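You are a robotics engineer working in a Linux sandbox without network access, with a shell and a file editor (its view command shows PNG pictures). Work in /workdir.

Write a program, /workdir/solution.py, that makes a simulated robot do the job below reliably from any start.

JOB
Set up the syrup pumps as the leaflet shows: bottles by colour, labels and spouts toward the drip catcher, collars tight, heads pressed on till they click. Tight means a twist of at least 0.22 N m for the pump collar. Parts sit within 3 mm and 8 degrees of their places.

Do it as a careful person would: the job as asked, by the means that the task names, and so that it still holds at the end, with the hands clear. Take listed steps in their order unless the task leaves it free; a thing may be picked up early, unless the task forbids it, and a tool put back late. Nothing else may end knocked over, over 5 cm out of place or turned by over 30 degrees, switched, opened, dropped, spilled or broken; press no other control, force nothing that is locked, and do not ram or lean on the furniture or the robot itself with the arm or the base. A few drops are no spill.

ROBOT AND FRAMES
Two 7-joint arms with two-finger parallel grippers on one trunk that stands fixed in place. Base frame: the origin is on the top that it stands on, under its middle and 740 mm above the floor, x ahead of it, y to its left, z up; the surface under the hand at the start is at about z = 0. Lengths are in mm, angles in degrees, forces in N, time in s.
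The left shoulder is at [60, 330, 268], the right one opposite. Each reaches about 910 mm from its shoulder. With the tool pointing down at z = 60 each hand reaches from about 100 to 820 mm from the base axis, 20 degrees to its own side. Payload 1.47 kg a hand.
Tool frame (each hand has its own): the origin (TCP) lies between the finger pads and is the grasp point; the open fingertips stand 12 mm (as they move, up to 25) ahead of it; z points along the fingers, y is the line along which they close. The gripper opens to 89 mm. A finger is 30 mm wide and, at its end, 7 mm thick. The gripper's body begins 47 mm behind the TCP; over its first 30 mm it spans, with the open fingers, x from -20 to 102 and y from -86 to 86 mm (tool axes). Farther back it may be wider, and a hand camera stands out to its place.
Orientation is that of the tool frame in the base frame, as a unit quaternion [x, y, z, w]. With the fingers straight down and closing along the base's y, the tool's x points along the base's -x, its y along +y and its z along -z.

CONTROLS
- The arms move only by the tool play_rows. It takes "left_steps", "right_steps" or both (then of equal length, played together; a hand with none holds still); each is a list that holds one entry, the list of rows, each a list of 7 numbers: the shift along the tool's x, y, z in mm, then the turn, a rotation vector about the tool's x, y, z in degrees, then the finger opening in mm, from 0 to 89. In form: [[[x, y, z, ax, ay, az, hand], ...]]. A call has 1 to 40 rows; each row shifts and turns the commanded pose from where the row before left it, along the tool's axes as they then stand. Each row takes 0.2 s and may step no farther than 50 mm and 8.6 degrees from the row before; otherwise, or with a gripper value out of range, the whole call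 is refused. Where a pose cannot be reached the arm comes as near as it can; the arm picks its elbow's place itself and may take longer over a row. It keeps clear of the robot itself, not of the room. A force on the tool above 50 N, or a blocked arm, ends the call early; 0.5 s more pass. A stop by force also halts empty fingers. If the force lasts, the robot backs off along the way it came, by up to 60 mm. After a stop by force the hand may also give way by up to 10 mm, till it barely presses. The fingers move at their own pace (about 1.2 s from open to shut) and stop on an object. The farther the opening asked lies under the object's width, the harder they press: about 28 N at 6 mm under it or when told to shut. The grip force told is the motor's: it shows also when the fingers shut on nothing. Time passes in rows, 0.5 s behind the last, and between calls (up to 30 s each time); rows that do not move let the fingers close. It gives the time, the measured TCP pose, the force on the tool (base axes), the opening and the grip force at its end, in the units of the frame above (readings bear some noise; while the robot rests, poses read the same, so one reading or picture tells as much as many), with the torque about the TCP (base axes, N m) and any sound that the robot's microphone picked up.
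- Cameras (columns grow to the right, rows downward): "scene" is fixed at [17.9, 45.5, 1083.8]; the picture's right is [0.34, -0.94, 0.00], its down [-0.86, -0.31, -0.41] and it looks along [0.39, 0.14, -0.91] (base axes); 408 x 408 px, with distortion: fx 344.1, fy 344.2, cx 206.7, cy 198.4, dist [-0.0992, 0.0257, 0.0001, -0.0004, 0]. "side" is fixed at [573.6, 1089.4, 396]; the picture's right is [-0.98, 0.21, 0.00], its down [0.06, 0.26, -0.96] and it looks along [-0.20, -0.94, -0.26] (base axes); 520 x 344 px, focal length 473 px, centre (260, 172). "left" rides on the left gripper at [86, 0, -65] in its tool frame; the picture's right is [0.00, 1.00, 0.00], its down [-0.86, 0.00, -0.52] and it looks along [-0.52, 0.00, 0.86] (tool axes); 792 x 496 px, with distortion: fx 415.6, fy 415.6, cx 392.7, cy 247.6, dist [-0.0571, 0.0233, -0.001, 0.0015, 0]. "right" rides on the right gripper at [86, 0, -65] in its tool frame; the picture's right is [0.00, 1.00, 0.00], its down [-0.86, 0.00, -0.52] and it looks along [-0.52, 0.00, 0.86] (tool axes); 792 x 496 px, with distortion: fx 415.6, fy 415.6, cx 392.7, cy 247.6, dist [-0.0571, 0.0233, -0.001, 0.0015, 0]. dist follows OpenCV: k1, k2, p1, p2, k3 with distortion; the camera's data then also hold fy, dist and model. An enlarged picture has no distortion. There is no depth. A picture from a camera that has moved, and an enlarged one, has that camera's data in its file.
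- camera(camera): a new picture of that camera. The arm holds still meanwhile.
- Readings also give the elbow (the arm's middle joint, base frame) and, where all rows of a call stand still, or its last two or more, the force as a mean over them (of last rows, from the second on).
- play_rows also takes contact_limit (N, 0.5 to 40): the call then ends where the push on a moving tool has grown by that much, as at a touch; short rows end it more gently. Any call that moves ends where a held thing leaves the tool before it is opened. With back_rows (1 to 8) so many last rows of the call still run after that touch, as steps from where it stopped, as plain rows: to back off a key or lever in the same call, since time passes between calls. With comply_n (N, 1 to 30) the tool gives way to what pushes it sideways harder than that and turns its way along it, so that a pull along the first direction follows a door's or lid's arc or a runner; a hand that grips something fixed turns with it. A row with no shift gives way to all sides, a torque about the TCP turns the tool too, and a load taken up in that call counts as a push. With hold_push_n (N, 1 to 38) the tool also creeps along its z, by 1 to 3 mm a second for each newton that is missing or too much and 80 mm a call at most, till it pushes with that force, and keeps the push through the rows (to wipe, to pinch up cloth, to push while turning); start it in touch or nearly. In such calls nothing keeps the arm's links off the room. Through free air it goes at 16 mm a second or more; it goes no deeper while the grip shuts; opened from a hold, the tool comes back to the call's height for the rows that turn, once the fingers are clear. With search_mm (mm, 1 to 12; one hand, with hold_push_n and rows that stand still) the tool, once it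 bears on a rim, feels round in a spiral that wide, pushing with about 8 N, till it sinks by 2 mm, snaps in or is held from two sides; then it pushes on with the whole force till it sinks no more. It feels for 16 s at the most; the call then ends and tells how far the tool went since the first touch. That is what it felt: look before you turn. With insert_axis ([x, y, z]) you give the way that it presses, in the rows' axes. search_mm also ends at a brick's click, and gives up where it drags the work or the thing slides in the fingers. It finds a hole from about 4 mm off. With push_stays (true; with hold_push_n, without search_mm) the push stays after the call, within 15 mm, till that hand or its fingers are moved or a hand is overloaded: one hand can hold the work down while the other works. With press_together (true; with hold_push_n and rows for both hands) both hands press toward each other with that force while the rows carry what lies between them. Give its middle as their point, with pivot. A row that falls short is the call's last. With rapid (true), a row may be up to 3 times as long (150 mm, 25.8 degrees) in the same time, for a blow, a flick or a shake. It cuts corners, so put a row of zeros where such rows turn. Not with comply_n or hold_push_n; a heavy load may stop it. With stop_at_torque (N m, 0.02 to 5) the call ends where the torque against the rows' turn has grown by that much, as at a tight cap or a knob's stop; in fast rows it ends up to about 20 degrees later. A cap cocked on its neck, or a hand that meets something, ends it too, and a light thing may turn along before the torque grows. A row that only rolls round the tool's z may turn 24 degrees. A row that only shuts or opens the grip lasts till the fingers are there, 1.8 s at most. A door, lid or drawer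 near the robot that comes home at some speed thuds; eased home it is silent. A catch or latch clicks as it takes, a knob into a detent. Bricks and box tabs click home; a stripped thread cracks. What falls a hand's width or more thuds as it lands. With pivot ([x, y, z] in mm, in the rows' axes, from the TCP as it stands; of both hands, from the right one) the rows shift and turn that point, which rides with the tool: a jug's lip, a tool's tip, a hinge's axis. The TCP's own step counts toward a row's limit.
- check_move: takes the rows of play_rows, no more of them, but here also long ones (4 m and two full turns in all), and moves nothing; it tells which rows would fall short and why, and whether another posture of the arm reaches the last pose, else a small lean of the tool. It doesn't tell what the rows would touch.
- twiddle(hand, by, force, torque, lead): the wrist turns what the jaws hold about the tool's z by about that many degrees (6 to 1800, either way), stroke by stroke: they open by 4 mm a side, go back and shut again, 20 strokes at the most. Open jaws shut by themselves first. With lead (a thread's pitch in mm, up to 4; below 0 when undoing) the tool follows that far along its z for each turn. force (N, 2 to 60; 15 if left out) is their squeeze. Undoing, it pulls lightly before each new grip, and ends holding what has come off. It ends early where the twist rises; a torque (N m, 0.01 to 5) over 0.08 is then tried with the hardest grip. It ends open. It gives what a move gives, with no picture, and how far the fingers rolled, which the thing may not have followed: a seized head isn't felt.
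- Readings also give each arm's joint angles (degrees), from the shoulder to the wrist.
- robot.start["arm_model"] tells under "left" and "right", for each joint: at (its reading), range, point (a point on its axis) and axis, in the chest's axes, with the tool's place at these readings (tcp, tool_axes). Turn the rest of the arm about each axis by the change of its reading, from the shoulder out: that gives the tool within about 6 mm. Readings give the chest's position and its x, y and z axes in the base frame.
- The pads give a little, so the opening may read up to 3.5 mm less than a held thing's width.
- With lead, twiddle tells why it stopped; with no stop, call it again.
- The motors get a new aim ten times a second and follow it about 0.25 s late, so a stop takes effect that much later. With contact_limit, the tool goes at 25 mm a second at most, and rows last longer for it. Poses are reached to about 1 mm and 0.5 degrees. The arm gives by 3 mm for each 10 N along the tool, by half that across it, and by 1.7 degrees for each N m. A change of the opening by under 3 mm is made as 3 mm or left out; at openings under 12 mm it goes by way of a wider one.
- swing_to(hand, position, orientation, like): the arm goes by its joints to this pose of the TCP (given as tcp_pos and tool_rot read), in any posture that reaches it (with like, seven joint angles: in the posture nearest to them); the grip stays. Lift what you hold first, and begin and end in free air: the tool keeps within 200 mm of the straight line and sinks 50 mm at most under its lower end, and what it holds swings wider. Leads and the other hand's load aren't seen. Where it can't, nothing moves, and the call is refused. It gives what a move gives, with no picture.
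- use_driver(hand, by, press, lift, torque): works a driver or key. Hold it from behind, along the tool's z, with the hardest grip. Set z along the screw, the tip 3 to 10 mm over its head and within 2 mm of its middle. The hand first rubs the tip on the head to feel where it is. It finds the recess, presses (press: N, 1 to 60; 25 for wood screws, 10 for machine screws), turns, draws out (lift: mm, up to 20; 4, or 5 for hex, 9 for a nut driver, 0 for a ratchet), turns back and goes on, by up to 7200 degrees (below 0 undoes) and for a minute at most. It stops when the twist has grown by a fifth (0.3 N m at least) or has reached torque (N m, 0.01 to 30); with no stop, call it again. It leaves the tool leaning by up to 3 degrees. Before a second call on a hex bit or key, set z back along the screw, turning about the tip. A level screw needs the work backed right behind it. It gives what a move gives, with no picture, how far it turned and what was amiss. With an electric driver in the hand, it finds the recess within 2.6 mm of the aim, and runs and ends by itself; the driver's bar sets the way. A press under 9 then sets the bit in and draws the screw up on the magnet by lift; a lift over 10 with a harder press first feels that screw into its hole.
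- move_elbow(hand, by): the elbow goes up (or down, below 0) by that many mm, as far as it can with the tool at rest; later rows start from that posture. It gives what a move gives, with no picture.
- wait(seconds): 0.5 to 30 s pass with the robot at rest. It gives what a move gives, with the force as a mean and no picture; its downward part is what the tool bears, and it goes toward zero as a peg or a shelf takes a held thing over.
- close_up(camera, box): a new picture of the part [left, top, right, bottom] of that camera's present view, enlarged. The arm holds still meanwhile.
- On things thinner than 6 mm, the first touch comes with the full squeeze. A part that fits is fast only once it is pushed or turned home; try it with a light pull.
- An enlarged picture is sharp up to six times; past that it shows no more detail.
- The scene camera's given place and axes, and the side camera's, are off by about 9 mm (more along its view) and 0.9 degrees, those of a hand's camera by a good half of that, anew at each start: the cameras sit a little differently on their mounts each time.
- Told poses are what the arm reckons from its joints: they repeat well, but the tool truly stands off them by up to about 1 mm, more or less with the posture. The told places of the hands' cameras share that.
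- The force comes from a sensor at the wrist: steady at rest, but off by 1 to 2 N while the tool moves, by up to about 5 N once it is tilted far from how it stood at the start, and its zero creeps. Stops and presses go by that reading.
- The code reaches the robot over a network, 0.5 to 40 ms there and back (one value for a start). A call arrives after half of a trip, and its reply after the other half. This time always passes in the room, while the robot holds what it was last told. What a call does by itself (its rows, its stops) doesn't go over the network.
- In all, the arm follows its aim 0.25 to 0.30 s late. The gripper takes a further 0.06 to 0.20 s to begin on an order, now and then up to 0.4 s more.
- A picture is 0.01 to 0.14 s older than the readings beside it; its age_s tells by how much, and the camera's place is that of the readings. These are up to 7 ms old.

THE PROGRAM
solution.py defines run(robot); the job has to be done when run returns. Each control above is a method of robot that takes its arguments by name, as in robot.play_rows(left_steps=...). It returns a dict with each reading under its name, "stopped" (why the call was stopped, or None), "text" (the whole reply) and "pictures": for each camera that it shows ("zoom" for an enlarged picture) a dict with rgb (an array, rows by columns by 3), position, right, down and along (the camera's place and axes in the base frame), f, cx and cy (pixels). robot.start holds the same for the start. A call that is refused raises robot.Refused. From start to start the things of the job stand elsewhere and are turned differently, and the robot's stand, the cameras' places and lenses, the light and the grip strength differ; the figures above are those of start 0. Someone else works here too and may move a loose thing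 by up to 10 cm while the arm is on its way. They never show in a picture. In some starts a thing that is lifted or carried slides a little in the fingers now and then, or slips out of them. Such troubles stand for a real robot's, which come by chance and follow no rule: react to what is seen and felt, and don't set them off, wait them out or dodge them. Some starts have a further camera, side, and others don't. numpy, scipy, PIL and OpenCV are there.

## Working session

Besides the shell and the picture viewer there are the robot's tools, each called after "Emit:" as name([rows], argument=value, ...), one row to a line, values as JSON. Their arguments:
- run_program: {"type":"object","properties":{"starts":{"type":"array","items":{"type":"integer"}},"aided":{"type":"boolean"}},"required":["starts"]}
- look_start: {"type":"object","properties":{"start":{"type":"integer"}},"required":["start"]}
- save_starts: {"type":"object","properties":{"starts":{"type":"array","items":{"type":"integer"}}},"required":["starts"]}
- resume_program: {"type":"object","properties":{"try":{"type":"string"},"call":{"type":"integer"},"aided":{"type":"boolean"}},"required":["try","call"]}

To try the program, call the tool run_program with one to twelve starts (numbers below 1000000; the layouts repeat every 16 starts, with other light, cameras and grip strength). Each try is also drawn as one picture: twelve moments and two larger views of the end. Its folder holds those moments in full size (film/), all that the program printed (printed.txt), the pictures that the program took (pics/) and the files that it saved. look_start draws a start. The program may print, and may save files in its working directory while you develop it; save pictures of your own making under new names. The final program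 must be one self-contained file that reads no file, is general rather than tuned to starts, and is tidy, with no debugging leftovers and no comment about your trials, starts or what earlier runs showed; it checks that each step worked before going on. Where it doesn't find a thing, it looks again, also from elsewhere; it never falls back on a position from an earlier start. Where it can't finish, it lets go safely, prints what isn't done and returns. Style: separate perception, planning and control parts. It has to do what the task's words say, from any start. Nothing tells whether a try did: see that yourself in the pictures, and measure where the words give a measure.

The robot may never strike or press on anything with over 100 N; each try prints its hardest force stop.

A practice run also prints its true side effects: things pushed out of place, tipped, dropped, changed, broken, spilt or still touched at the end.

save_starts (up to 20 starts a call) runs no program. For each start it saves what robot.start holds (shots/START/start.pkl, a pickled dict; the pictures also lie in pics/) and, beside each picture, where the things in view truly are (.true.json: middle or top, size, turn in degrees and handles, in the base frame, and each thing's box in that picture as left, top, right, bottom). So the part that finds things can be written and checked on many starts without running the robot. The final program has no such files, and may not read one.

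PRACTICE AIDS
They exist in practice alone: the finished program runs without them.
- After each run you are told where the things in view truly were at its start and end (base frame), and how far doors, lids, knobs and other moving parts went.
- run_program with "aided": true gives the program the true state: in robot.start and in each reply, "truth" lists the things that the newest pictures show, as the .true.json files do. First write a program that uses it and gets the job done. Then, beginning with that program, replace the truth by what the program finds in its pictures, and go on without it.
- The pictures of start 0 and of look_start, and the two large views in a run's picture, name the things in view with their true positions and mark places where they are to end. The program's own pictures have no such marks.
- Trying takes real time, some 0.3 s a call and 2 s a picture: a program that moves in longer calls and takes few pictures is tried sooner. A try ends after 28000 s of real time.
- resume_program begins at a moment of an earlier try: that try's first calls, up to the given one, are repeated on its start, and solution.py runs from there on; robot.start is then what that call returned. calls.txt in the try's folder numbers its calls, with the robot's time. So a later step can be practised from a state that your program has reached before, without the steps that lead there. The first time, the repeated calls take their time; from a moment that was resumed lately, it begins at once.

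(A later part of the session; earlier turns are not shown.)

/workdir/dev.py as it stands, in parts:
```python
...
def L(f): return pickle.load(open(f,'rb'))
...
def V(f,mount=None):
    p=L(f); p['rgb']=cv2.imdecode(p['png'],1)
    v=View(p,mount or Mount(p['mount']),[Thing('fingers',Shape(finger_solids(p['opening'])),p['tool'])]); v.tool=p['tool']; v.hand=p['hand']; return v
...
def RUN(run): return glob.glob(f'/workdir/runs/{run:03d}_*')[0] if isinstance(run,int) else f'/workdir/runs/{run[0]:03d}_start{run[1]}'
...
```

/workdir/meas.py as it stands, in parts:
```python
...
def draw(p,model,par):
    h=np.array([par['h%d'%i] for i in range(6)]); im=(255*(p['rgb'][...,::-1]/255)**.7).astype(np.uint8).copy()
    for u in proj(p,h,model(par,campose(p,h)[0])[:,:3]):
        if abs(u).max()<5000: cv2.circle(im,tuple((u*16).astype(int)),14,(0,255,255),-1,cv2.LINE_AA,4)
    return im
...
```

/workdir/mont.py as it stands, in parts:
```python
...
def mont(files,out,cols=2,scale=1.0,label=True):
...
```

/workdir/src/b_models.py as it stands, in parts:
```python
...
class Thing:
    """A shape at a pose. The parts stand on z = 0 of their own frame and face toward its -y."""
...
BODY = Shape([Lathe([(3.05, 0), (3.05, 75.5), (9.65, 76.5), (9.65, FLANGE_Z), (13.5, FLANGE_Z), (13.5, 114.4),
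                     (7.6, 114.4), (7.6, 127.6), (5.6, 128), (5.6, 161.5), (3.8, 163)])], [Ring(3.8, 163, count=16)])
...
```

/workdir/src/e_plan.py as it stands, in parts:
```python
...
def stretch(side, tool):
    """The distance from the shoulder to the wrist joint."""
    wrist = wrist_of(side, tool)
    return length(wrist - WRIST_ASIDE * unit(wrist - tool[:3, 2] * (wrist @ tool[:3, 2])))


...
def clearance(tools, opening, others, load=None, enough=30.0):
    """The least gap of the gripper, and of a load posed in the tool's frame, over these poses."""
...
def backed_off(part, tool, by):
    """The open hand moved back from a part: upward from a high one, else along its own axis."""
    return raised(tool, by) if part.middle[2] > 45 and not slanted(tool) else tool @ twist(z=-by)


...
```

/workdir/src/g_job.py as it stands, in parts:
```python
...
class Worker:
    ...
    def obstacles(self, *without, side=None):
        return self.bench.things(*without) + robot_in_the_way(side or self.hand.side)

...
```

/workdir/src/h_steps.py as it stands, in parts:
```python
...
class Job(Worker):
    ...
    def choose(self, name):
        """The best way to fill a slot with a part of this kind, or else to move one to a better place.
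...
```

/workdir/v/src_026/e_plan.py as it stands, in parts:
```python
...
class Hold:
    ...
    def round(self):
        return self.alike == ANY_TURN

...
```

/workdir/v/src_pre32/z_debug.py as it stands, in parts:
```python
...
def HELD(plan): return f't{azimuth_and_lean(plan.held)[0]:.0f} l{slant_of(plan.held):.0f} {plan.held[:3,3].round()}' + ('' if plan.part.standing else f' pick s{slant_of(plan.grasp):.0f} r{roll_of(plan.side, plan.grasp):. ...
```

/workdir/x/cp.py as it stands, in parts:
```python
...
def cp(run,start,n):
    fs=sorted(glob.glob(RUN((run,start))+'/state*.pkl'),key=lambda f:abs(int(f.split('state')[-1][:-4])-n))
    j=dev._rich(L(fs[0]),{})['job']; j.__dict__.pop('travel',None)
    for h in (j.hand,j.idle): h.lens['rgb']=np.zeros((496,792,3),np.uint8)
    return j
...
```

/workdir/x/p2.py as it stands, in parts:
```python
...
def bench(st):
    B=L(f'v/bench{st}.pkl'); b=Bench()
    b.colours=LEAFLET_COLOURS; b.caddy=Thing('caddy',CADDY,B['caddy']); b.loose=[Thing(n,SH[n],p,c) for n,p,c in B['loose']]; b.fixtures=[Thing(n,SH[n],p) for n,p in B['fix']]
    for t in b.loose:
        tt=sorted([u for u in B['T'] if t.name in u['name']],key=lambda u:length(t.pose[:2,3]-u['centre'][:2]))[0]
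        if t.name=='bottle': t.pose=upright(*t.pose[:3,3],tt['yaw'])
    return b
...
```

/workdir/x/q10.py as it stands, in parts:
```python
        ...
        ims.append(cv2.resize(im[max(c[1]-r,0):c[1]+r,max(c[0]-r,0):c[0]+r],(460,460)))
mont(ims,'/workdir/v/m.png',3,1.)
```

```bash
cd /workdir; f(){ awk -v a=$2 -v b=$3 '{n=$1; gsub(/[#v]/,"",n); if(n+0>=a && n+0<=b) print}' runs/032_start$1/log.txt | sed -e 's/ T\[[^]]*\]//' -e 's/ J\[[^]]*\]//' | grep -E "plan|in hand|slid body|lowered|placed|sight|28\.0|left the tool" | grep -v "stock\|no slide" | cut -c1-${4:-215}; }; echo 50; f 50 258 279; echo 53; f 53 268 288; echo 56; f 56 270 290; echo 58; f 58 377 390
```

```text
50
  v258 plan <body [309. 210.   3.] -15 tilt 85 ax -15> left t-162 l60 [-17.  -6. 156.] pick s30 r199 rel s60 r317 [248. 224.  27.] 1 15.14
  v261 sight body [[309.   209.88   3.04] yaw -14.78 tilt 84.6 share 0.77 n 204] [ 0.05 -0.32  0.53 -0.03 -0.    0.  ]
  v266 in hand body [[309.37 208.92  43.76] yaw -14.76 tilt 84.7 share 0.66 n 61] [-0.85  0.09  0.01 -0.05 -0.16 -0.09] (((386.00 189.00 51.00) -113.00 85 (25.00 77.00)))
  v271 in hand body [[149.74 235.86 164.5 ] yaw 41.78 tilt 0.2 share 0.54 n 59] [ 0.01 -0.02  0.03  0.05  0.05  0.09] (((150.00 236.00 245.00) -106.00 0 (164.00 327.00)))
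  v271 slid body [[149.92 236.43 158.19] yaw 41.78 tilt 0.6 share 0.78 n 63] [-4.58 -0.06  4.66  0.06 -0.39  0.11]
  v271 sight station [[246.8  222.79  10.  ] yaw -122.98 tilt 0.0 share 0.88 n 160] [ 1.44 -0.18  0.   -0.   -0.   -0.78]
  v271 sight bottle [[246.8  222.78  10.  ] yaw -122.98 tilt 0.0 share 0.88 n 160] [ 0.  0.  0. -0. -0. -0.]
  v275 lowered [-1.56 -1.32 -2.92 -0.19 -0.06  0.14] [0.7 0.7 0.1]
  v278 sight body [[247.06 223.95  25.4 ] yaw 41.13 tilt 0.0 share 0.69 n 105] [ 0.97  0.7  -1.6  -0.    0.    0.  ]
  v278 placed body (((247.00 223.00 109.00) -110.00 0 (27.00 190.00)))
53
  v268 plan <body [553. 318.   3.] 41 tilt 85 ax 41> left t145 l75 [-17.  12. 152.] pick s36 r192 rel s75 r87 [478. 238.  27.] 0 22.82
  v271 sight body [[552.71 317.62   3.04] yaw 41.39 tilt 84.6 share 0.76 n 218] [-0.01 -0.43 -0.15 -0.08  0.    0.01]
  v276 in hand body [[552.6  317.9   44.05] yaw 40.58 tilt 84.8 share 0.62 n 60] [ 0.54 -0.14  0.02  0.07 -0.29  0.24] (((614.00 372.00 51.00) 133.00 85 (27.00 75.00)))
  v281 in hand body [[531.42 344.35 163.85] yaw -33.36 tilt 0.1 share 0.73 n 70] [ 0.12  0.17  0.02  0.06 -0.02  0.25] (((532.00 345.00 245.00) 72.00 0 (164.00 327.00)))
  v281 sight station [[478.36 237.73  10.  ] yaw -137.96 tilt 0.0 share 0.77 n 158] [-0.4   0.37 -0.    0.   -0.    0.51]
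  v281 sight bottle [[478.36 237.74  10.  ] yaw -137.96 tilt 0.0 share 0.77 n 158] [-0. -0. -0.  0. -0.  0.]
 #284 513s l 40r {'contact_limit': 3} at [469.6 258.2 181.3] F[-0.6 -0.5  5.4] op 10.1/28.0 
  v285 lowered [-0.28  0.14  0.05 -0.05 -0.24  0.11] [-0.6 -0.4  6. ]
  v288 sight body [[477.14 237.85  27.33] yaw -32.75 tilt 0.0 share 0.65 n 109] [-1.08 -0.56  0.33 -0.    0.    0.  ]
  v288 placed body (((478.00 239.00 109.00) 72.00 0 (27.00 190.00)))
56
  v270 plan <body [535. 336.   3.] -69 tilt 85 ax -69> left t-145 l75 [-17. -12. 152.] pick s36 r147 rel s75 r36 [433. 287.  27.] 2 23.58
  v273 sight body [[534.07 335.96   3.04] yaw -68.51 tilt 84.6 share 0.77 n 220] [-0.05 -0.74 -0.54 -0.03 -0.    0.  ]
  v278 in hand body [[533.87 336.02  41.59] yaw -69.60 tilt 84.4 share 0.72 n 105] [1.09 0.08 0.05 0.04 0.44 0.17] (((564.00 261.00 50.00) -166.00 85 (23.00 76.00)))
  v283 in hand body [[552.61 298.76 163.38] yaw -161.16 tilt 0.1 share 0.76 n 105] [-0.1  -0.02  0.   -0.   -0.05 -0.01] (((553.00 299.00 245.00) 53.00 0 (164.00 327.00)))
  v283 sight station [[433.51 287.74  10.  ] yaw -56.29 tilt 0.0 share 0.90 n 155] [-0.06  0.89  0.   -0.   -0.    0.59]
  v283 sight bottle [[433.51 287.74  10.  ] yaw -56.29 tilt 0.0 share 0.90 n 155] [ 0.  0.  0. -0. -0.  0.]
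 #284 497s l 10r  at [446.1 304.3 303.5] F[ 0.1 -0.6 -0.1] op 10.0/28.0 
 #285 498s l 3r  at [445.9 305.6 296.6] F[-0.1 -0.3  0.1] op 10.0/28.0 
 #286 506s l 40r {'contact_limit': 3} at [445.8 304.5 179.7] F[ 0.2 -0.1  0.2] op 10.0/28.0 
 #287 507s l 1r {'contact_limit': 3} at [445.8 304.4 179. ] F[ 0.2 -0.4  0.8] op 10.0/28.0 {'stopped': 'row 1: touch'}
  v287 lowered [ 0.74  0.82  0.51  0.03 -0.08 -0.01] [ 0.2 -0.4  0.8]
  v290 sight body [[432.89 287.55  25.78] yaw -160.53 tilt 0.0 share 0.67 n 105] [ 0.65 -0.04 -1.22 -0.    0.    0.  ]
  v290 placed body (((433.00 287.00 109.00) 54.00 0 (27.00 190.00)))
58
  v380 plan <body [560. 317.   3.] 26 tilt 85 ax 26> left t145 l75 [-17.  12. 152.] pick s36 r181 rel s75 r58 [323. 206.  27.] 0 21.05
  v383 sight body [[559.88 318.27   3.04] yaw 26.15 tilt 84.6 share 0.80 n 219] [ 0.04  0.89  0.37 -0.11 -0.    0.01]
  v388 in hand body [[558.95 319.46  43.03] yaw 27.66 tilt 84.8 share 0.90 n 96] [ 0.3   0.01  0.05 -0.01 -0.21 -0.03] (((632.00 354.00 51.00) 106.00 85 (25.00 76.00)))
 #390 634s l 30r  at [519.  271.6 137. ] F[2.4 1.  0. ] op 0.0/22.4 {'stopped': 'row 13: the held thing left the tool'}
  v390 SETBACK the left arm was stopped (stopped in row 13 (left hand): the held thing left the tool)
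```

```bash
cd /workdir/x; cat > q14.py <<'EOF'
from cp import *
ims=[]
for st,n in ((50,266),(50,271),(53,276),(56,278),(56,283),(58,388)):
    f=f'{RUN((32,st))}/v{n:03d}.pkl'; v=V(f); P=L(f); t=Thing('body',BODY,v.tool@P['load'][1])
    im=draw(v,[t],gamma=.7); s=520/max(im.shape[:2]); im=cv2.resize(im,None,fx=s,fy=s); c=np.zeros((400,520,3),np.uint8); c[:min(400,im.shape[0]),:im.shape[1]]=im[:400]; cv2.putText(c,f'{st}:{n}',(5,24),0,.8,(0,255,0),2); ims.append(c)
mont(ims,'/workdir/v/m.png',3,1.)
j=cp(32,53,356); dev.NOTE=lambda *a:None; j.bench.doubted=[]
p=j.choose('collar'); print(dev.HELD(p),stretch('left',p.grasp),[(o.name,round(c,1)) for o in j.obstacles(p.part) if (c:=clearance([p.grasp,backed_off(p.part,p.grasp,5)],52,[o]))<29])
EOF
OMP_NUM_THREADS=1 python3 q14.py
```

```text
t105 l24 [ 2. -7. 28.] 151.79971030180675 []
```

View /workdir/v/m.png

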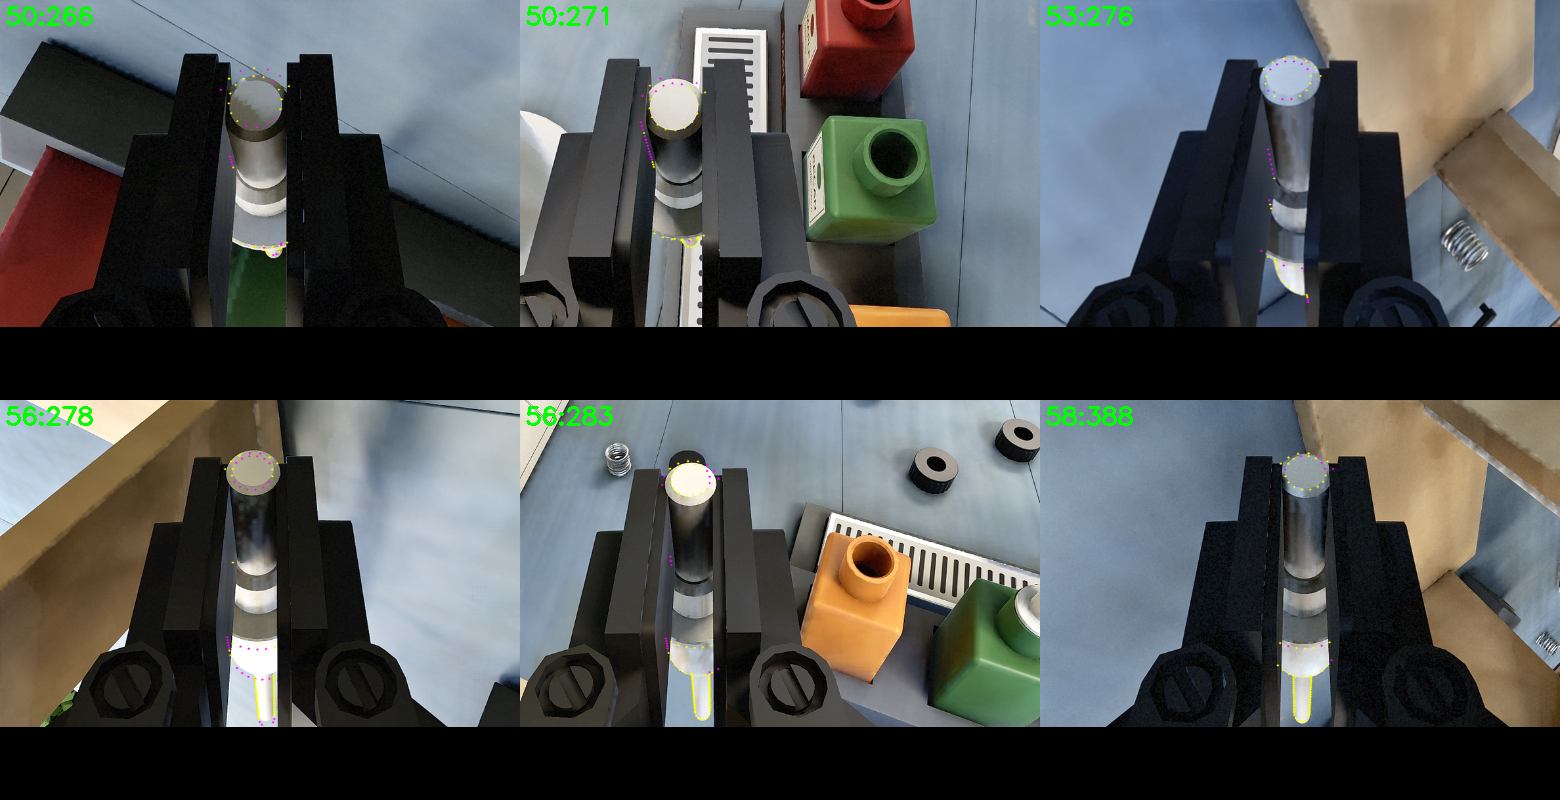

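```bash
cd /workdir; ls; wc -l src/*; cat build.py; cat x/ed.py
```

```text
ba.py
build.py
dev.py
fake.py
geo.py
lg.py
meas.py
mont.py
pics
runs
shots
solution.py
src
start0
truths.py
v
x
    92 src/a_geometry.py
   322 src/b_models.py
   298 src/c_vision.py
   138 src/d_chart.py
   436 src/d_survey.py
   497 src/e_plan.py
   181 src/f_control.py
   303 src/g_job.py
   372 src/h_steps.py
    66 src/x_base.py
    99 src/z_debug.py
  2804 total
"build.py [dev main.py [state.pkl]] : concatenates src into solution.py; without arguments the debug hooks are stripped"
import sys,glob,re,base64
parts=[open(f).read().rstrip('\n')+'\n' for f in sorted(glob.glob('/workdir/src/[a-h]_*.py'))]
text=''.join(parts)
if len(sys.argv)>1:
    text+=open('/workdir/src/z_debug.py').read()
    st=[a for a in sys.argv[2:] if a.endswith('.pkl')]
    text+='\nSTATE=%r\n'%(open(st[0],'rb').read() if st else None)
    text+=''.join(open(a).read() for a in sys.argv[2:] if a.endswith('.py'))
else:
    text=''.join(l for l in text.splitlines(True) if not re.match(r'\s*(LOG|KEEP|NOTE|CHECKPOINT|CHECKED)\(',l))
open('/workdir/solution.py','w').write(text)
compile(text,'solution.py','exec'); print(len(text.splitlines()),'lines')
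def sub(f,a,b,n=1):
    f='/workdir/src/'+f; s=open(f).read(); assert s.count(a)>=1,(f,a); open(f,'w').write(s.replace(a,b) if n==0 else s.replace(a,b,n))
def between(f,a,b,new):
    f='/workdir/src/'+f; s=open(f).read(); i=s.index(a); j=s.index(b,i) if b else len(s); open(f,'w').write(s[:i]+new+s[j:])
A,B,C,D,S,P,F,G,H,Z='a_geometry.py b_models.py c_vision.py d_chart.py d_survey.py e_plan.py f_control.py g_job.py h_steps.py z_debug.py'.split()
```

```bash
cd /workdir; cat src/e_plan.py
```

```text
# =============================================================================
# Planning: grasps, places to look from, and routes between them
# =============================================================================

SENSES = {"left": 1, "right": -1}
FINGERS_DOWN = twist(about_y=180)
WRIST_BEHIND, WRIST_ASIDE, ARM_LONGEST, ARM_SHORTEST = 247.0, 76.0, 638.0, 135.0
ROW_SHIFT, CARRYING_SHIFT, SWEEP_STEP, ROW_TURN = 44.0, 32.0, 30.0, 8.2


def tool_pose(point, azimuth, lean=0.0):
    """The tool with its camera looking toward the azimuth and its fingers leaning that way."""
    return upright(*point, azimuth) @ twist(about_y=-lean) @ FINGERS_DOWN


def looking_at(camera, target, azimuth, distance, lean=0.0):
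    """The tool's pose that puts the target in the middle of the picture; camera is its pose in the tool's frame."""
    tool = tool_pose((0, 0, 0), azimuth, lean)
    return twist(*(target - mapped(tool @ camera, (0, 0, distance)))) @ tool


def azimuth_and_lean(tool):
    """The tool's turn about the upright, and the rotation vector that then tips it."""
    axis = np.cross(-UP, tool[:3, 2])
    lean = unit(axis) * np.degrees(np.arctan2(length(axis), -tool[2, 2]))
    return yaw_of(twist(0, 0, 0, *-lean) @ tool @ FINGERS_DOWN), lean


def wrist_of(side, tool):
    return tool[:3, 3] - WRIST_BEHIND * tool[:3, 2] - SHOULDERS[side]


def stretch(side, tool):
    """The distance from the shoulder to the wrist joint."""
    wrist = wrist_of(side, tool)
    return length(wrist - WRIST_ASIDE * unit(wrist - tool[:3, 2] * (wrist @ tool[:3, 2])))


def slant_of(tool):
    """The angle between the fingers and straight down."""
    return 180 - tilt_of(tool)


def slanted(tool):
    return slant_of(tool) > 42


def roll_of(side, tool):
    """About the last joint's angle, counted so that the ends of its range lie near 0 and 360."""
    return (azimuth_and_lean(tool)[0] - heading(wrist_of(side, tool))) % 360


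def in_reach(side, tool, spare_roll=11.0):
    return (ARM_SHORTEST < stretch(side, tool) < ARM_LONGEST
            and spare_roll < roll_of(side, tool) < 360 - spare_roll)


def robot_in_the_way(side):
    """The parts of the robot from which a hand has to keep away."""
    return [*TRUNK, *(Thing("arm", KEPT_FROM_OWN_FOOT if other == side else KEPT_FROM_OTHER_ARM, upright(*shoulder[:2]))
                      for other, shoulder in SHOULDERS.items())]


def highest(side, tool, wanted):
    """The wanted height for this pose, or the nearest lower one that the arm reaches."""
    return next((z for z in np.arange(wanted, 30.0, -5.0)
                 if stretch(side, raised(tool, z - tool[2, 3])) < ARM_LONGEST), min(wanted, 30.0))


def fan(radius, turn, lean, bearings):
    """Poses round the left shoulder, above all things, from which the camera takes in the table."""
    return [tool_pose((*(SHOULDERS["left"] + radius * direction(bearing))[:2], 350.0), bearing + turn, lean)
            for bearing in bearings]


SURVEYS = (fan(470, -45, 5, (-5, 25, 55)) + fan(470, -90, -18, range(48, -81, -16))
           + fan(300, 90, -18, range(-80, 49, 32)),
           fan(500, 60, -8, range(56, -73, -21)) + fan(340, -90, -10, range(-100, 81, 30)))


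@cache
def gripper_shape(opening, upward):
    wrist = [] if upward is None else [Posed(WRIST_ROOM, twist(z=-WRIST_BEHIND, about_z=upward))]
    return Shape(finger_solids(opening) + PALM + CAMERA_MOUNT + wrist)


def gripper_at(tool, opening):
    """The gripper as a thing. The wrist counts where it comes down among the things."""
    upward = 15 * round(heading(tool[2, :3]) / 15) if slanted(tool) else None
    return Thing("gripper", gripper_shape(round(opening), upward), tool)


def lowest(thing):
    return (thing.shape.points @ thing.pose[2, :3]).min() + thing.pose[2, 3]


def gap(mover, others, enough):
    """The least distance from a thing to the others, counted up to enough."""
    least, middle = enough, mover.middle
    for other in others:
        if other.distance(middle[None])[0] - mover.shape.radius > least:
            continue
        pair = (mover, other) if other.shape.radius > 110 else (other, mover)
        points = mapped(pair[0].pose, pair[0].shape.points)
        points = points[length(points - pair[1].middle, axis=1) < pair[1].shape.radius + least]
        if len(points):
            least = min(least, pair[1].distance(points).min())
    return least


def clearance(tools, opening, others, load=None, enough=30.0):
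    """The least gap of the gripper, and of a load posed in the tool's frame, over these poses."""
    least = enough
    for tool in tools:
        least = gap(gripper_at(tool, opening), others, least)
        if load is not None:
            least = gap(load.at(tool @ load.pose), others, least)
        if least < -5:
            break
    return least


def vantages(side, camera, points, azimuth, distance, lean, others):
    """Free poses near the one described from which the camera sees the points, the nearest first."""
    for turn, farther, more in sorted(itertools.product((0, -20, 20, -40, 40), (0, 50, -40, 100), (0, -15, 15, -30)),
                                      key=lambda change: length(np.divide(change, (20, 50, 15)))):
        tool = looking_at(camera, points.mean(0), azimuth + turn, distance + farther, lean + more)
        if in_reach(side, tool) and clearance([tool], 89, others) >= 25:
            hidden = np.any([hidden_by(thing, points, (tool @ camera)[:3, 3]) for thing in others], axis=0)
            if hidden.mean() < 0.1:
                yield tool


def line(start, goal, shift=ROW_SHIFT, turn=ROW_TURN):
    """Poses, a row apart, straight from the start to the goal."""
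    step = untwist(inverse(start) @ goal)
    count = max(1, int(np.ceil(max(length(step[:3]) / shift, length(step[3:]) / turn))))
    return [start @ twist(*step * (index + 1) / count) for index in range(count)]


def sweep(side, start, goal, bulge, timing):
    """Poses at z = 0 that go round the shoulder from under the start to under the goal.

    The hand turns during the part of the way that timing gives, in the sense that keeps its last joint in range.
    """
    shoulder = SHOULDERS[side][:2]
    ends = [pose[:2, 3] - shoulder for pose in (start, goal)]
    radii, bearing = [length(end) for end in ends], heading(ends[0])
    swing = heading(ends[1]) - bearing
    (azimuth, lean), (last_azimuth, last_lean) = azimuth_and_lean(start), azimuth_and_lean(goal)
    turn = roll_of(side, goal) - roll_of(side, start) + swing
    turn += wrapped(last_azimuth - azimuth - turn)
    way = abs(np.radians(swing)) * max(radii) + abs(radii[1] - radii[0]) + 2 * abs(bulge)
    turning = np.hypot(turn, length(last_lean - lean)) / (timing[1] - timing[0])
    poses = []
    for share in np.linspace(0, 1, int(max(way / SWEEP_STEP, turning / (ROW_TURN - 0.4))) + 2):
        turned = np.clip((share - timing[0]) / (timing[1] - timing[0]), 0, 1)
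        radius = radii[0] + share * (radii[1] - radii[0]) + bulge * np.sin(np.pi * share)
        pose = twist(0, 0, 0, *(lean + turned * (last_lean - lean))) @ tool_pose((0, 0, 0), azimuth + turned * turn)
        pose[:2, 3] = shoulder + radius * direction(bearing + share * swing)[:2]
        poses.append(pose)
    return poses


def over_things(side, level, first_z, last_z, cruising_z, is_clear):
    """The level poses, raised to the cruising height and over what is in the way; None if the arm is too short."""
    gone = np.cumsum([0, *itertools.starmap(apart, itertools.pairwise(level))])
    left, heights = gone[-1] - gone, []
    wanted = np.max([np.minimum(cruising_z, np.minimum(first_z + gone, last_z + left)),
                     first_z - gone, last_z - 2 * left], axis=0)
    for pose, z in zip(level, wanted):
        top = highest(side, pose, 560.0)
        heights.append(next((z for z in np.arange(min(z, top), top + 1, 15) if is_clear(raised(pose, z))), None))
        if heights[-1] is None:
            return None
    ramps = np.max(heights - 2 * np.maximum(abs(gone - gone[:, None]) - SWEEP_STEP / 2, 0), axis=1)
    return [raised(pose, highest(side, pose, z)) for pose, z in zip(level, ramps)]


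def routes(side, start, goal, opening, others, load=None):
    """Ways from pose to pose that keep clear of the others, the roomy and plain ones first.

    An empty hand goes high; a load goes low, so that it has not far to fall.
    """
    spare_roll = min(11.0, *(abs(wrapped(roll_of(side, end))) for end in (start, goal))) - 3
    hanging = max(24.0, -(load.points @ start[2, :3]).min()) if load else 24.0
    pace = CARRYING_SHIFT if load else ROW_SHIFT

    def room(pose, enough):
        movers = [gripper_at(pose, opening), *([load.at(pose @ load.pose)] if load else [])]
        return clearance([pose], opening, others, load, min(enough, *map(lowest, movers)))

    def keeps(pose, margin):
        margin = min(margin, *(end_gap - 1 + 0.1 * apart(pose, end) for end, end_gap in ends))
        return room(pose, margin) >= margin

    ends = [(end, room(end, 30.0)) for end in (start, goal)]
    for margin, timing, bulge, over in itertools.product(
            (22.0, 8.0) if ends[1][1] > 0 else (), ((0, 1), (0.5, 1), (0, 0.5)), (0, -70, 70, 140, -140, -220),
            (40,) if load else (165, 60)):
        corners = over_things(side, sweep(side, start, goal, bulge, timing), start[2, 3], goal[2, 3], hanging + over,
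                              lambda pose: keeps(pose, margin))
        if corners:
            poses = [pose for first, second in itertools.pairwise([start, *corners, goal])
                     if not np.allclose(first, second, atol=1e-3) for pose in line(first, second, pace)] or [goal]
            if (all(in_reach(side, pose, spare_roll) for pose in poses[:-1] if apart(pose, start) > 1)
                    and all(keeps(pose, 0.6 * margin if margin > 10 else margin - 3) for pose in poses)):
                yield poses


def round_shoulder(side, bearing, radius, z, roll):
    return tool_pose((*(SHOULDERS[side] + radius * direction(bearing))[:2], z), bearing + roll)


def home(side, roll=180.0):
    """A pose in free air, far from the wall."""
    return round_shoulder(side, {"left": 40, "right": 60}[side], 400, 400, roll)


# From home to where an arm is out of the other's way; the right one folds to pass the wall.
PARKING = {"left": [round_shoulder("left", 135, 490, 420, 180)],
           "right": [round_shoulder("right", bearing, radius, z, 270)
                     for bearing, radius, z in ((50, 165, 380), (-125, 165, 380), (-125, 490, 420))]}


ANY_TURN = tuple(range(0, 360, 15))
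ANY_LEAN = (0, -12, 12, -24, 24, -34, 34)
ANY_SIDE = (-60, -75, -90, 30, -120, 120, -150, 150)
FROM_ABOVE = (-60, -75, -90, -105, -120)
ANY_ROLL = (0, -18, 18, -35, 35)
APPROACH, RETREAT, OVER_TABLE = 75.0, 60.0, 2.5


@dataclass(frozen=True)
class Hold:
    """How a standing part of some kind is taken."""
    width: float            # between the pads
    height: float           # on the part, down to which the fingertips reach
    spare: float            # the opening exceeds the width by this on the way in
    squeeze: float          # and lies under it by this to hold
    lift: float             # how far the part is drawn out
    hover: float            # how far above its place it is brought
    alike: tuple            # turns of the part that come to the same
    turns: tuple = ANY_TURN             # of the tool against the part
    leans: tuple = ANY_LEAN
    shifts: tuple = ((0, 0),)           # along the part's x and z

    def pinch(self, point, turn, lean):
        """The tool's pose that has the point between the pads, just behind their ends."""
        return tool_pose(point, turn, lean) @ twist(z=6 - fingertips_ahead(self.width))

    def grasps(self, part):
        """The tool's poses in the part's frame, each with a cost for being less sure than the plain one."""
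        for (along, higher), lean, turn in itertools.product(self.shifts, self.leans, self.turns):
            lower_corner = 6 * np.cos(np.radians(lean)) + 15 * np.sin(np.radians(abs(lean)))
            yield (self.pinch((along, 0, self.height + higher + max(6.0, lower_corner - 3)), turn, lean),
                   0.3 * abs(lean) + 0.025 * lean ** 2 + 0.15 * abs(along) + higher)

    def off_the_table(self, tool):
        """The pose drawn up between the jaws, so far that the fingertips keep off the table, open and shut."""
        tips = np.vstack([lattice((-15, 15), (-opening / 2 - 7, opening / 2 + 7), [fingertips_ahead(opening)])
                          for opening in (self.width, self.width + self.spare)])
        way = UP - tool[:3, 1] * tool[2, 1]
        return twist(*way / way[2] * max(OVER_TABLE - mapped(tool, tips)[:, 2].min(), 0)) @ tool


@dataclass(frozen=True)
class FallenHold(Hold):
    """How a fallen part is taken: so slantwise that the wrist can turn it over. The turns count from level jaws."""
    span: tuple = (0, 0)    # of the heights on the part at which the pads may bear; they aim at the height

    def grasps(self, part):
        down, axis = -part.pose[2, :3], np.outer(spaced(*self.span, 1.0), UP)
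        rolls = ([(heading(down) + half + turn, abs(turn)) for half in (0, 180) for turn in self.turns]
                 if abs(down[2]) < 0.9 else [(turn, 0) for turn in ANY_TURN])
        for lean, (turn, askew), aside, higher in itertools.product(self.leans, rolls, (0, -4, 4), spaced(-7, 7, 3.5)):
            tool = part.pose @ self.pinch(aside * direction(turn) + UP * (self.height + higher), turn, lean)
            if slant_of(tool) < 66:
                held = inverse(part.pose) @ self.off_the_table(tool)
                on_pads = mapped(inverse(held), axis) - UP * (fingertips_ahead(self.width) - 15)
                if (borne := np.count_nonzero((abs(on_pads) < 13).all(1))) >= 6:
                    yield held, 0.5 * max(14 - borne, 0) + 0.3 * (abs(aside) + abs(higher) + askew)


@dataclass(frozen=True)
class EndsHold(Hold):
    """How a short part that lies on its side is taken by its two ends."""

    def grasps(self, part):
        if abs(part.pose[2, 2]) < 0.3:
            for turn, lean in itertools.product(self.turns, self.leans):
                tool = self.pinch(mapped(part.pose, UP * self.height), heading(part.pose[:3, 2]) + turn, lean)
                yield inverse(part.pose) @ self.off_the_table(tool), 12 + 0.2 * abs(lean)


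HOLDS = {
    "catcher": Hold(50, CATCHER_TOP - 6, 16, 9, 40, 32, (0, 180), (0, 180), shifts=((0, 0), (-70, 0), (70, 0))),
    "bottle": Hold(50, 68, 20, 9, 40, 36, (0,), FACES, shifts=((0, 0), (0, 6), (0, 20))),
    "body": Hold(10, 131, 22, 10, 128, 125, ANY_TURN, leans=ANY_LEAN[:5]),
    "collar": Hold(36.5, 4, 16, 9, 40, 72, ANY_TURN),
    "spring": Hold(20.5, 5, 16, 4, 40, 52, ANY_TURN),
    "head": Hold(32, 6, 16, 9, 40, 32, (0,), (90, 270, 60, 120, 240, 300)),
}
FALLEN_HOLDS = {
    "bottle": FallenHold(50, 80, 20, 9, 40, 36, ANY_TURN, (0,), ANY_SIDE[:4], span=(50, 100)),
    "body": FallenHold(10, 147, 14, 10, 40, 125, ANY_TURN, ANY_ROLL, ANY_SIDE[:4], span=(129, 161)),
    "collar": FallenHold(36.5, 11.5, 14, 9, 40, 72, ANY_TURN, ANY_ROLL[:3], ANY_SIDE, span=(0, 19)),
    "spring": FallenHold(20.5, 17.5, 14, 4, 40, 52, ANY_TURN, ANY_ROLL[:3], ANY_SIDE[:4], span=(2, 23)),
    "head": FallenHold(24, 1, 14, 9, 40, 32, ANY_TURN, ANY_ROLL[:3], ANY_SIDE[1:], span=(0, 18)),
}
# Where a fallen part can also be taken just to lay it down elsewhere.
SHIFTING_HOLDS = {
    "bottle": [FallenHold(50, 50, 20, 9, 40, 36, ANY_TURN, (0,), FROM_ABOVE, span=(10, 100))],
    "body": [FallenHold(19.3, 94, 12, 8, 60, 40, ANY_TURN, ANY_ROLL, FROM_ABOVE, span=(77, 111)),
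             FallenHold(6.1, 58, 14, 6, 60, 40, ANY_TURN, ANY_ROLL, FROM_ABOVE, span=(30, 75))],
    "collar": [EndsHold(19.6, 9.8, 14, 8, 40, 40, ANY_TURN, (90, 270))],
    "spring": [EndsHold(24, 12.5, 14, 3, 40, 40, ANY_TURN, (90, 270))],
    "head": [EndsHold(27.5, 13.7, 16, 8, 40, 40, ANY_TURN, (90, 270))],
}


def hold_for(part):
    return (HOLDS if part.standing else FALLEN_HOLDS)[part.name]


def goes_straight_in(part):
    """A fallen part is first stood on the table, if it can stand and the fingers let it reach the table."""
    return part.standing or part.name in ("body", "head")


def backed_off(part, tool, by):
    """The open hand moved back from a part: upward from a high one, else along its own axis."""
    return raised(tool, by) if part.middle[2] > 45 and not slanted(tool) else tool @ twist(z=-by)


def drawn_out(part, hold, tool):
    """The tool once it has lifted the part clear of where it rests."""
    if not part.standing or slanted(tool):
        return raised(tool, hold.lift)
    return backed_off(part, tool, hold.hover if part.pose[2, 3] > 100 else hold.lift)


@dataclass
class Plan:
    """A way to move a part: the arm, the grasp in the part's frame, and the part's pose at the end."""
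    part: Thing
    hold: Hold
    side: str
    held: np.ndarray
    cost: float
    place: np.ndarray = None
    pocket: int = None      # None if the place is on the table

    @property
    def grasp(self):
        return self.part.pose @ self.held

    @property
    def release(self):
        return self.place @ self.held


def tightness(gap_left):
    return 60 * np.exp(-gap_left / 5)


def slant_cost(tool):
    return 0.15 * max(slant_of(tool) - 36, 0)


def pick_cost(side, part, hold, tool, others):
    """What it costs to take the part with the tool at this pose; None if that can't be done."""
    way = [*(backed_off(part, tool, by) for by in (0, 25, 50, APPROACH)), drawn_out(part, hold, tool)]
    closed = gripper_at(tool, hold.width + 3)
    if (not all(in_reach(side, pose) for pose in (way[0], *way[-2:])) or lowest(closed) < 0.5
            or gap(closed, [part], 5.0) < 0):
        return None
    if (kept := clearance(way, hold.width + hold.spare, others, enough=25.0)) < 1:
        return None
    return (tightness(kept) + slant_cost(tool) + 0.01 * abs(roll_of(side, tool) - 180)
            + 0.15 * max(max(stretch(side, pose) for pose in way[-2:]) - 590, 0))


def place_cost(side, hold, placed, tool, others):
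    """What it costs to let a part go with the tool at this pose; None if that can't be done.

    A part that is laid on its side may be let go a little early, when the fingertips meet the table.
    """
    way = [tool, raised(tool, 30), backed_off(placed, tool, RETREAT), raised(tool, max(hold.hover, RETREAT))]
    if (slant_of(tool) > 95 or not all(in_reach(side, pose, 14.0) for pose in (way[0], *way[-2:]))
            or (early := max(0.5 - lowest(gripper_at(tool, hold.width)), 0)) > (0 if placed.standing else 11)):
        return None
    if (kept := clearance(way, hold.width + 10, others, enough=20.0)) < 1:
        return None
    return (tightness(kept) + slant_cost(tool) + 2 * early + 0.15 * max(stretch(side, way[-1]) - 570, 0)
            + 0.1 * max(260 - stretch(side, tool), 0))


def picks(side, part, others, more_holds=()):
    """The ways in which this arm can take the part, as plans that have no place yet."""
    others = [other for other in others if other is not part]
    return [Plan(part, hold, side, held, doubt + cost) for hold in (hold_for(part), *more_holds)
            for held, doubt in hold.grasps(part)
            if (cost := pick_cost(side, part, hold, part.pose @ held, others)) is not None]


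def same_places(part, hold, place):
    """The poses that come to the same as the place. A fallen part may be rolled, as long as it stays on the table."""
    if part.at(place).standing:
        return [place @ spin for spin in turns(*hold.alike)]
    return [place @ spin for spin in turns(*ANY_TURN) if lowest(part.at(place @ spin)) > lowest(part.at(place)) - 1]


def plans(taken, place, pocket, others):
    """The ways to go on from these picks to the place, best first. Fallen parts are let go with the jaws level."""
    found, ends, poses = [], {}, {}
    for pick in taken:
        around, ways = [other for other in others if other is not pick.part], []
        if pick.hold not in poses:
            poses[pick.hold] = same_places(pick.part, pick.hold, place)
        for pose in poses[pick.hold]:
            end, placed = pose @ pick.held, pick.part.at(pose)
            if not placed.standing and abs(end[2, 1]) > 0.15:
                continue
            if (key := (pick.hold, *np.round(end, 2).ravel())) not in ends:
                ends[key] = place_cost(pick.side, pick.hold, placed, end, around)
            if ends[key] is not None:
                cost = (pick.cost + ends[key] + 2 * (placed.middle - pick.part.at(place).middle)[2]
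                        + 0.02 * abs(roll_of(pick.side, end) - roll_of(pick.side, pick.grasp)))
                ways.append(replace(pick, cost=cost, place=pose, pocket=pocket))
        found += sorted(ways, key=lambda plan: plan.cost)[:1 if pick.part.standing else None]
    return unlike(found)


def unlike(found):
    """The plans in the order of their costs, without those that differ little from a cheaper one."""
    kept = {}
    for plan in sorted(found, key=lambda plan: plan.cost):
        kept.setdefault(tuple(np.round(np.r_[plan.grasp[:3, :3].ravel(), plan.release[:3, :3].ravel(),
                                             plan.held[:2, 3] / 300], 1)), plan)
    return list(kept.values())


def way_of(plan, start, others):
    """The legs of the tool's whole way for a plan, or None if one of them has no clear route."""
    part, hold, tool, end = plan.part, plan.hold, plan.grasp, plan.release
    lifted, load = drawn_out(part, hold, tool), part.at(inverse(plan.held))
    there = next(routes(plan.side, start, backed_off(part, tool, APPROACH), hold.width + hold.spare, others), None)
    carry = there and next(routes(plan.side, lifted, raised(end, hold.hover), hold.width,
                                  [other for other in others if other is not part], load), None)
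    return carry and [there, [tool], [lifted], carry, [end], [backed_off(part.at(plan.place), end, RETREAT)]]


def lying_rests(part):
    """The ways in which a fallen part can be laid down: on its side, or as it lies now if it can't drop far."""
    rests = [resting(part.shape, *attitude) for attitude in RESTING[part.name] if 45 < attitude[0] < 135]
    present = twist(*-part.middle[:2], -lowest(part)) @ part.pose
    if part.middle[2] - lowest(part) < 20 and all(length(rest[2, :3] - present[2, :3]) > 0.1 for rest in rests):
        rests.append(present)
    return rests


def spare_spots(part, others, most):
    """Open places on the table where a part can wait: amid the other things, and handy for both arms."""
    middles = np.array([thing.middle[:2] for thing in others if thing.name != "wall"], np.float32)
    hull, spots = cv2.convexHull(middles), lattice(range(100, 600, 25), range(-200, 700, 25), [20])
    spots = spots[[cv2.pointPolygonTest(hull, tuple(spot[:2]), True) > 0 for spot in spots]]
    room = np.min([other.distance(spots) for other in others if other is not part], axis=0)
    room -= length(part.shape.points[:, :2], axis=1).max()
    reaches = np.array([length(spots[:, :2] - shoulder[:2], axis=1) for shoulder in SHOULDERS.values()])
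    worth = (np.minimum(room, 90 if part.standing else 150) - 0.3 * np.maximum(abs(reaches[0] - 400) - 120, 0)
             - 0.05 * reaches[1])
    found = []
    for index in np.argsort(-worth):
        place = upright(*spots[index, :2])
        if room[index] > 15 and len(found) < most and all(apart(place, other) > 70 for other in found):
            found.append(place)
    return found


def open_places(part, rest, others):
    """The part's poses at the spare spots, resting in this way and turned in any way that makes a difference."""
    spins = turns(0) if rest[2, 2] < -0.9 or (rest[2, 2] > 0.9 and hold_for(part).alike == ANY_TURN) else turns(*FACES)
    places = [spot @ spin @ rest for spot in spare_spots(part.at(rest), others, 6 if part.standing else 4)
              for spin in spins]
    return [place for place in places if gap(part.at(place), others, 12.0) >= 12]


def stances(point, azimuths, stroke, opening, others):
    """The left hand's upright poses at the point with room to turn on by the stroke, the best first."""
    costs = {}
    for azimuth in azimuths:
        tools = [tool_pose(point, azimuth + turned) for turned in spaced(0, stroke, 20)]
        if all(in_reach("left", tool, 35.0) for tool in tools) and (kept := clearance(tools, opening, others)) > 1:
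            costs[azimuth] = tightness(kept) + 0.01 * abs(roll_of("left", tools[0]) + stroke / 2 - 180)
    return [tool_pose(point, azimuth) for azimuth in sorted(costs, key=costs.get)]
```

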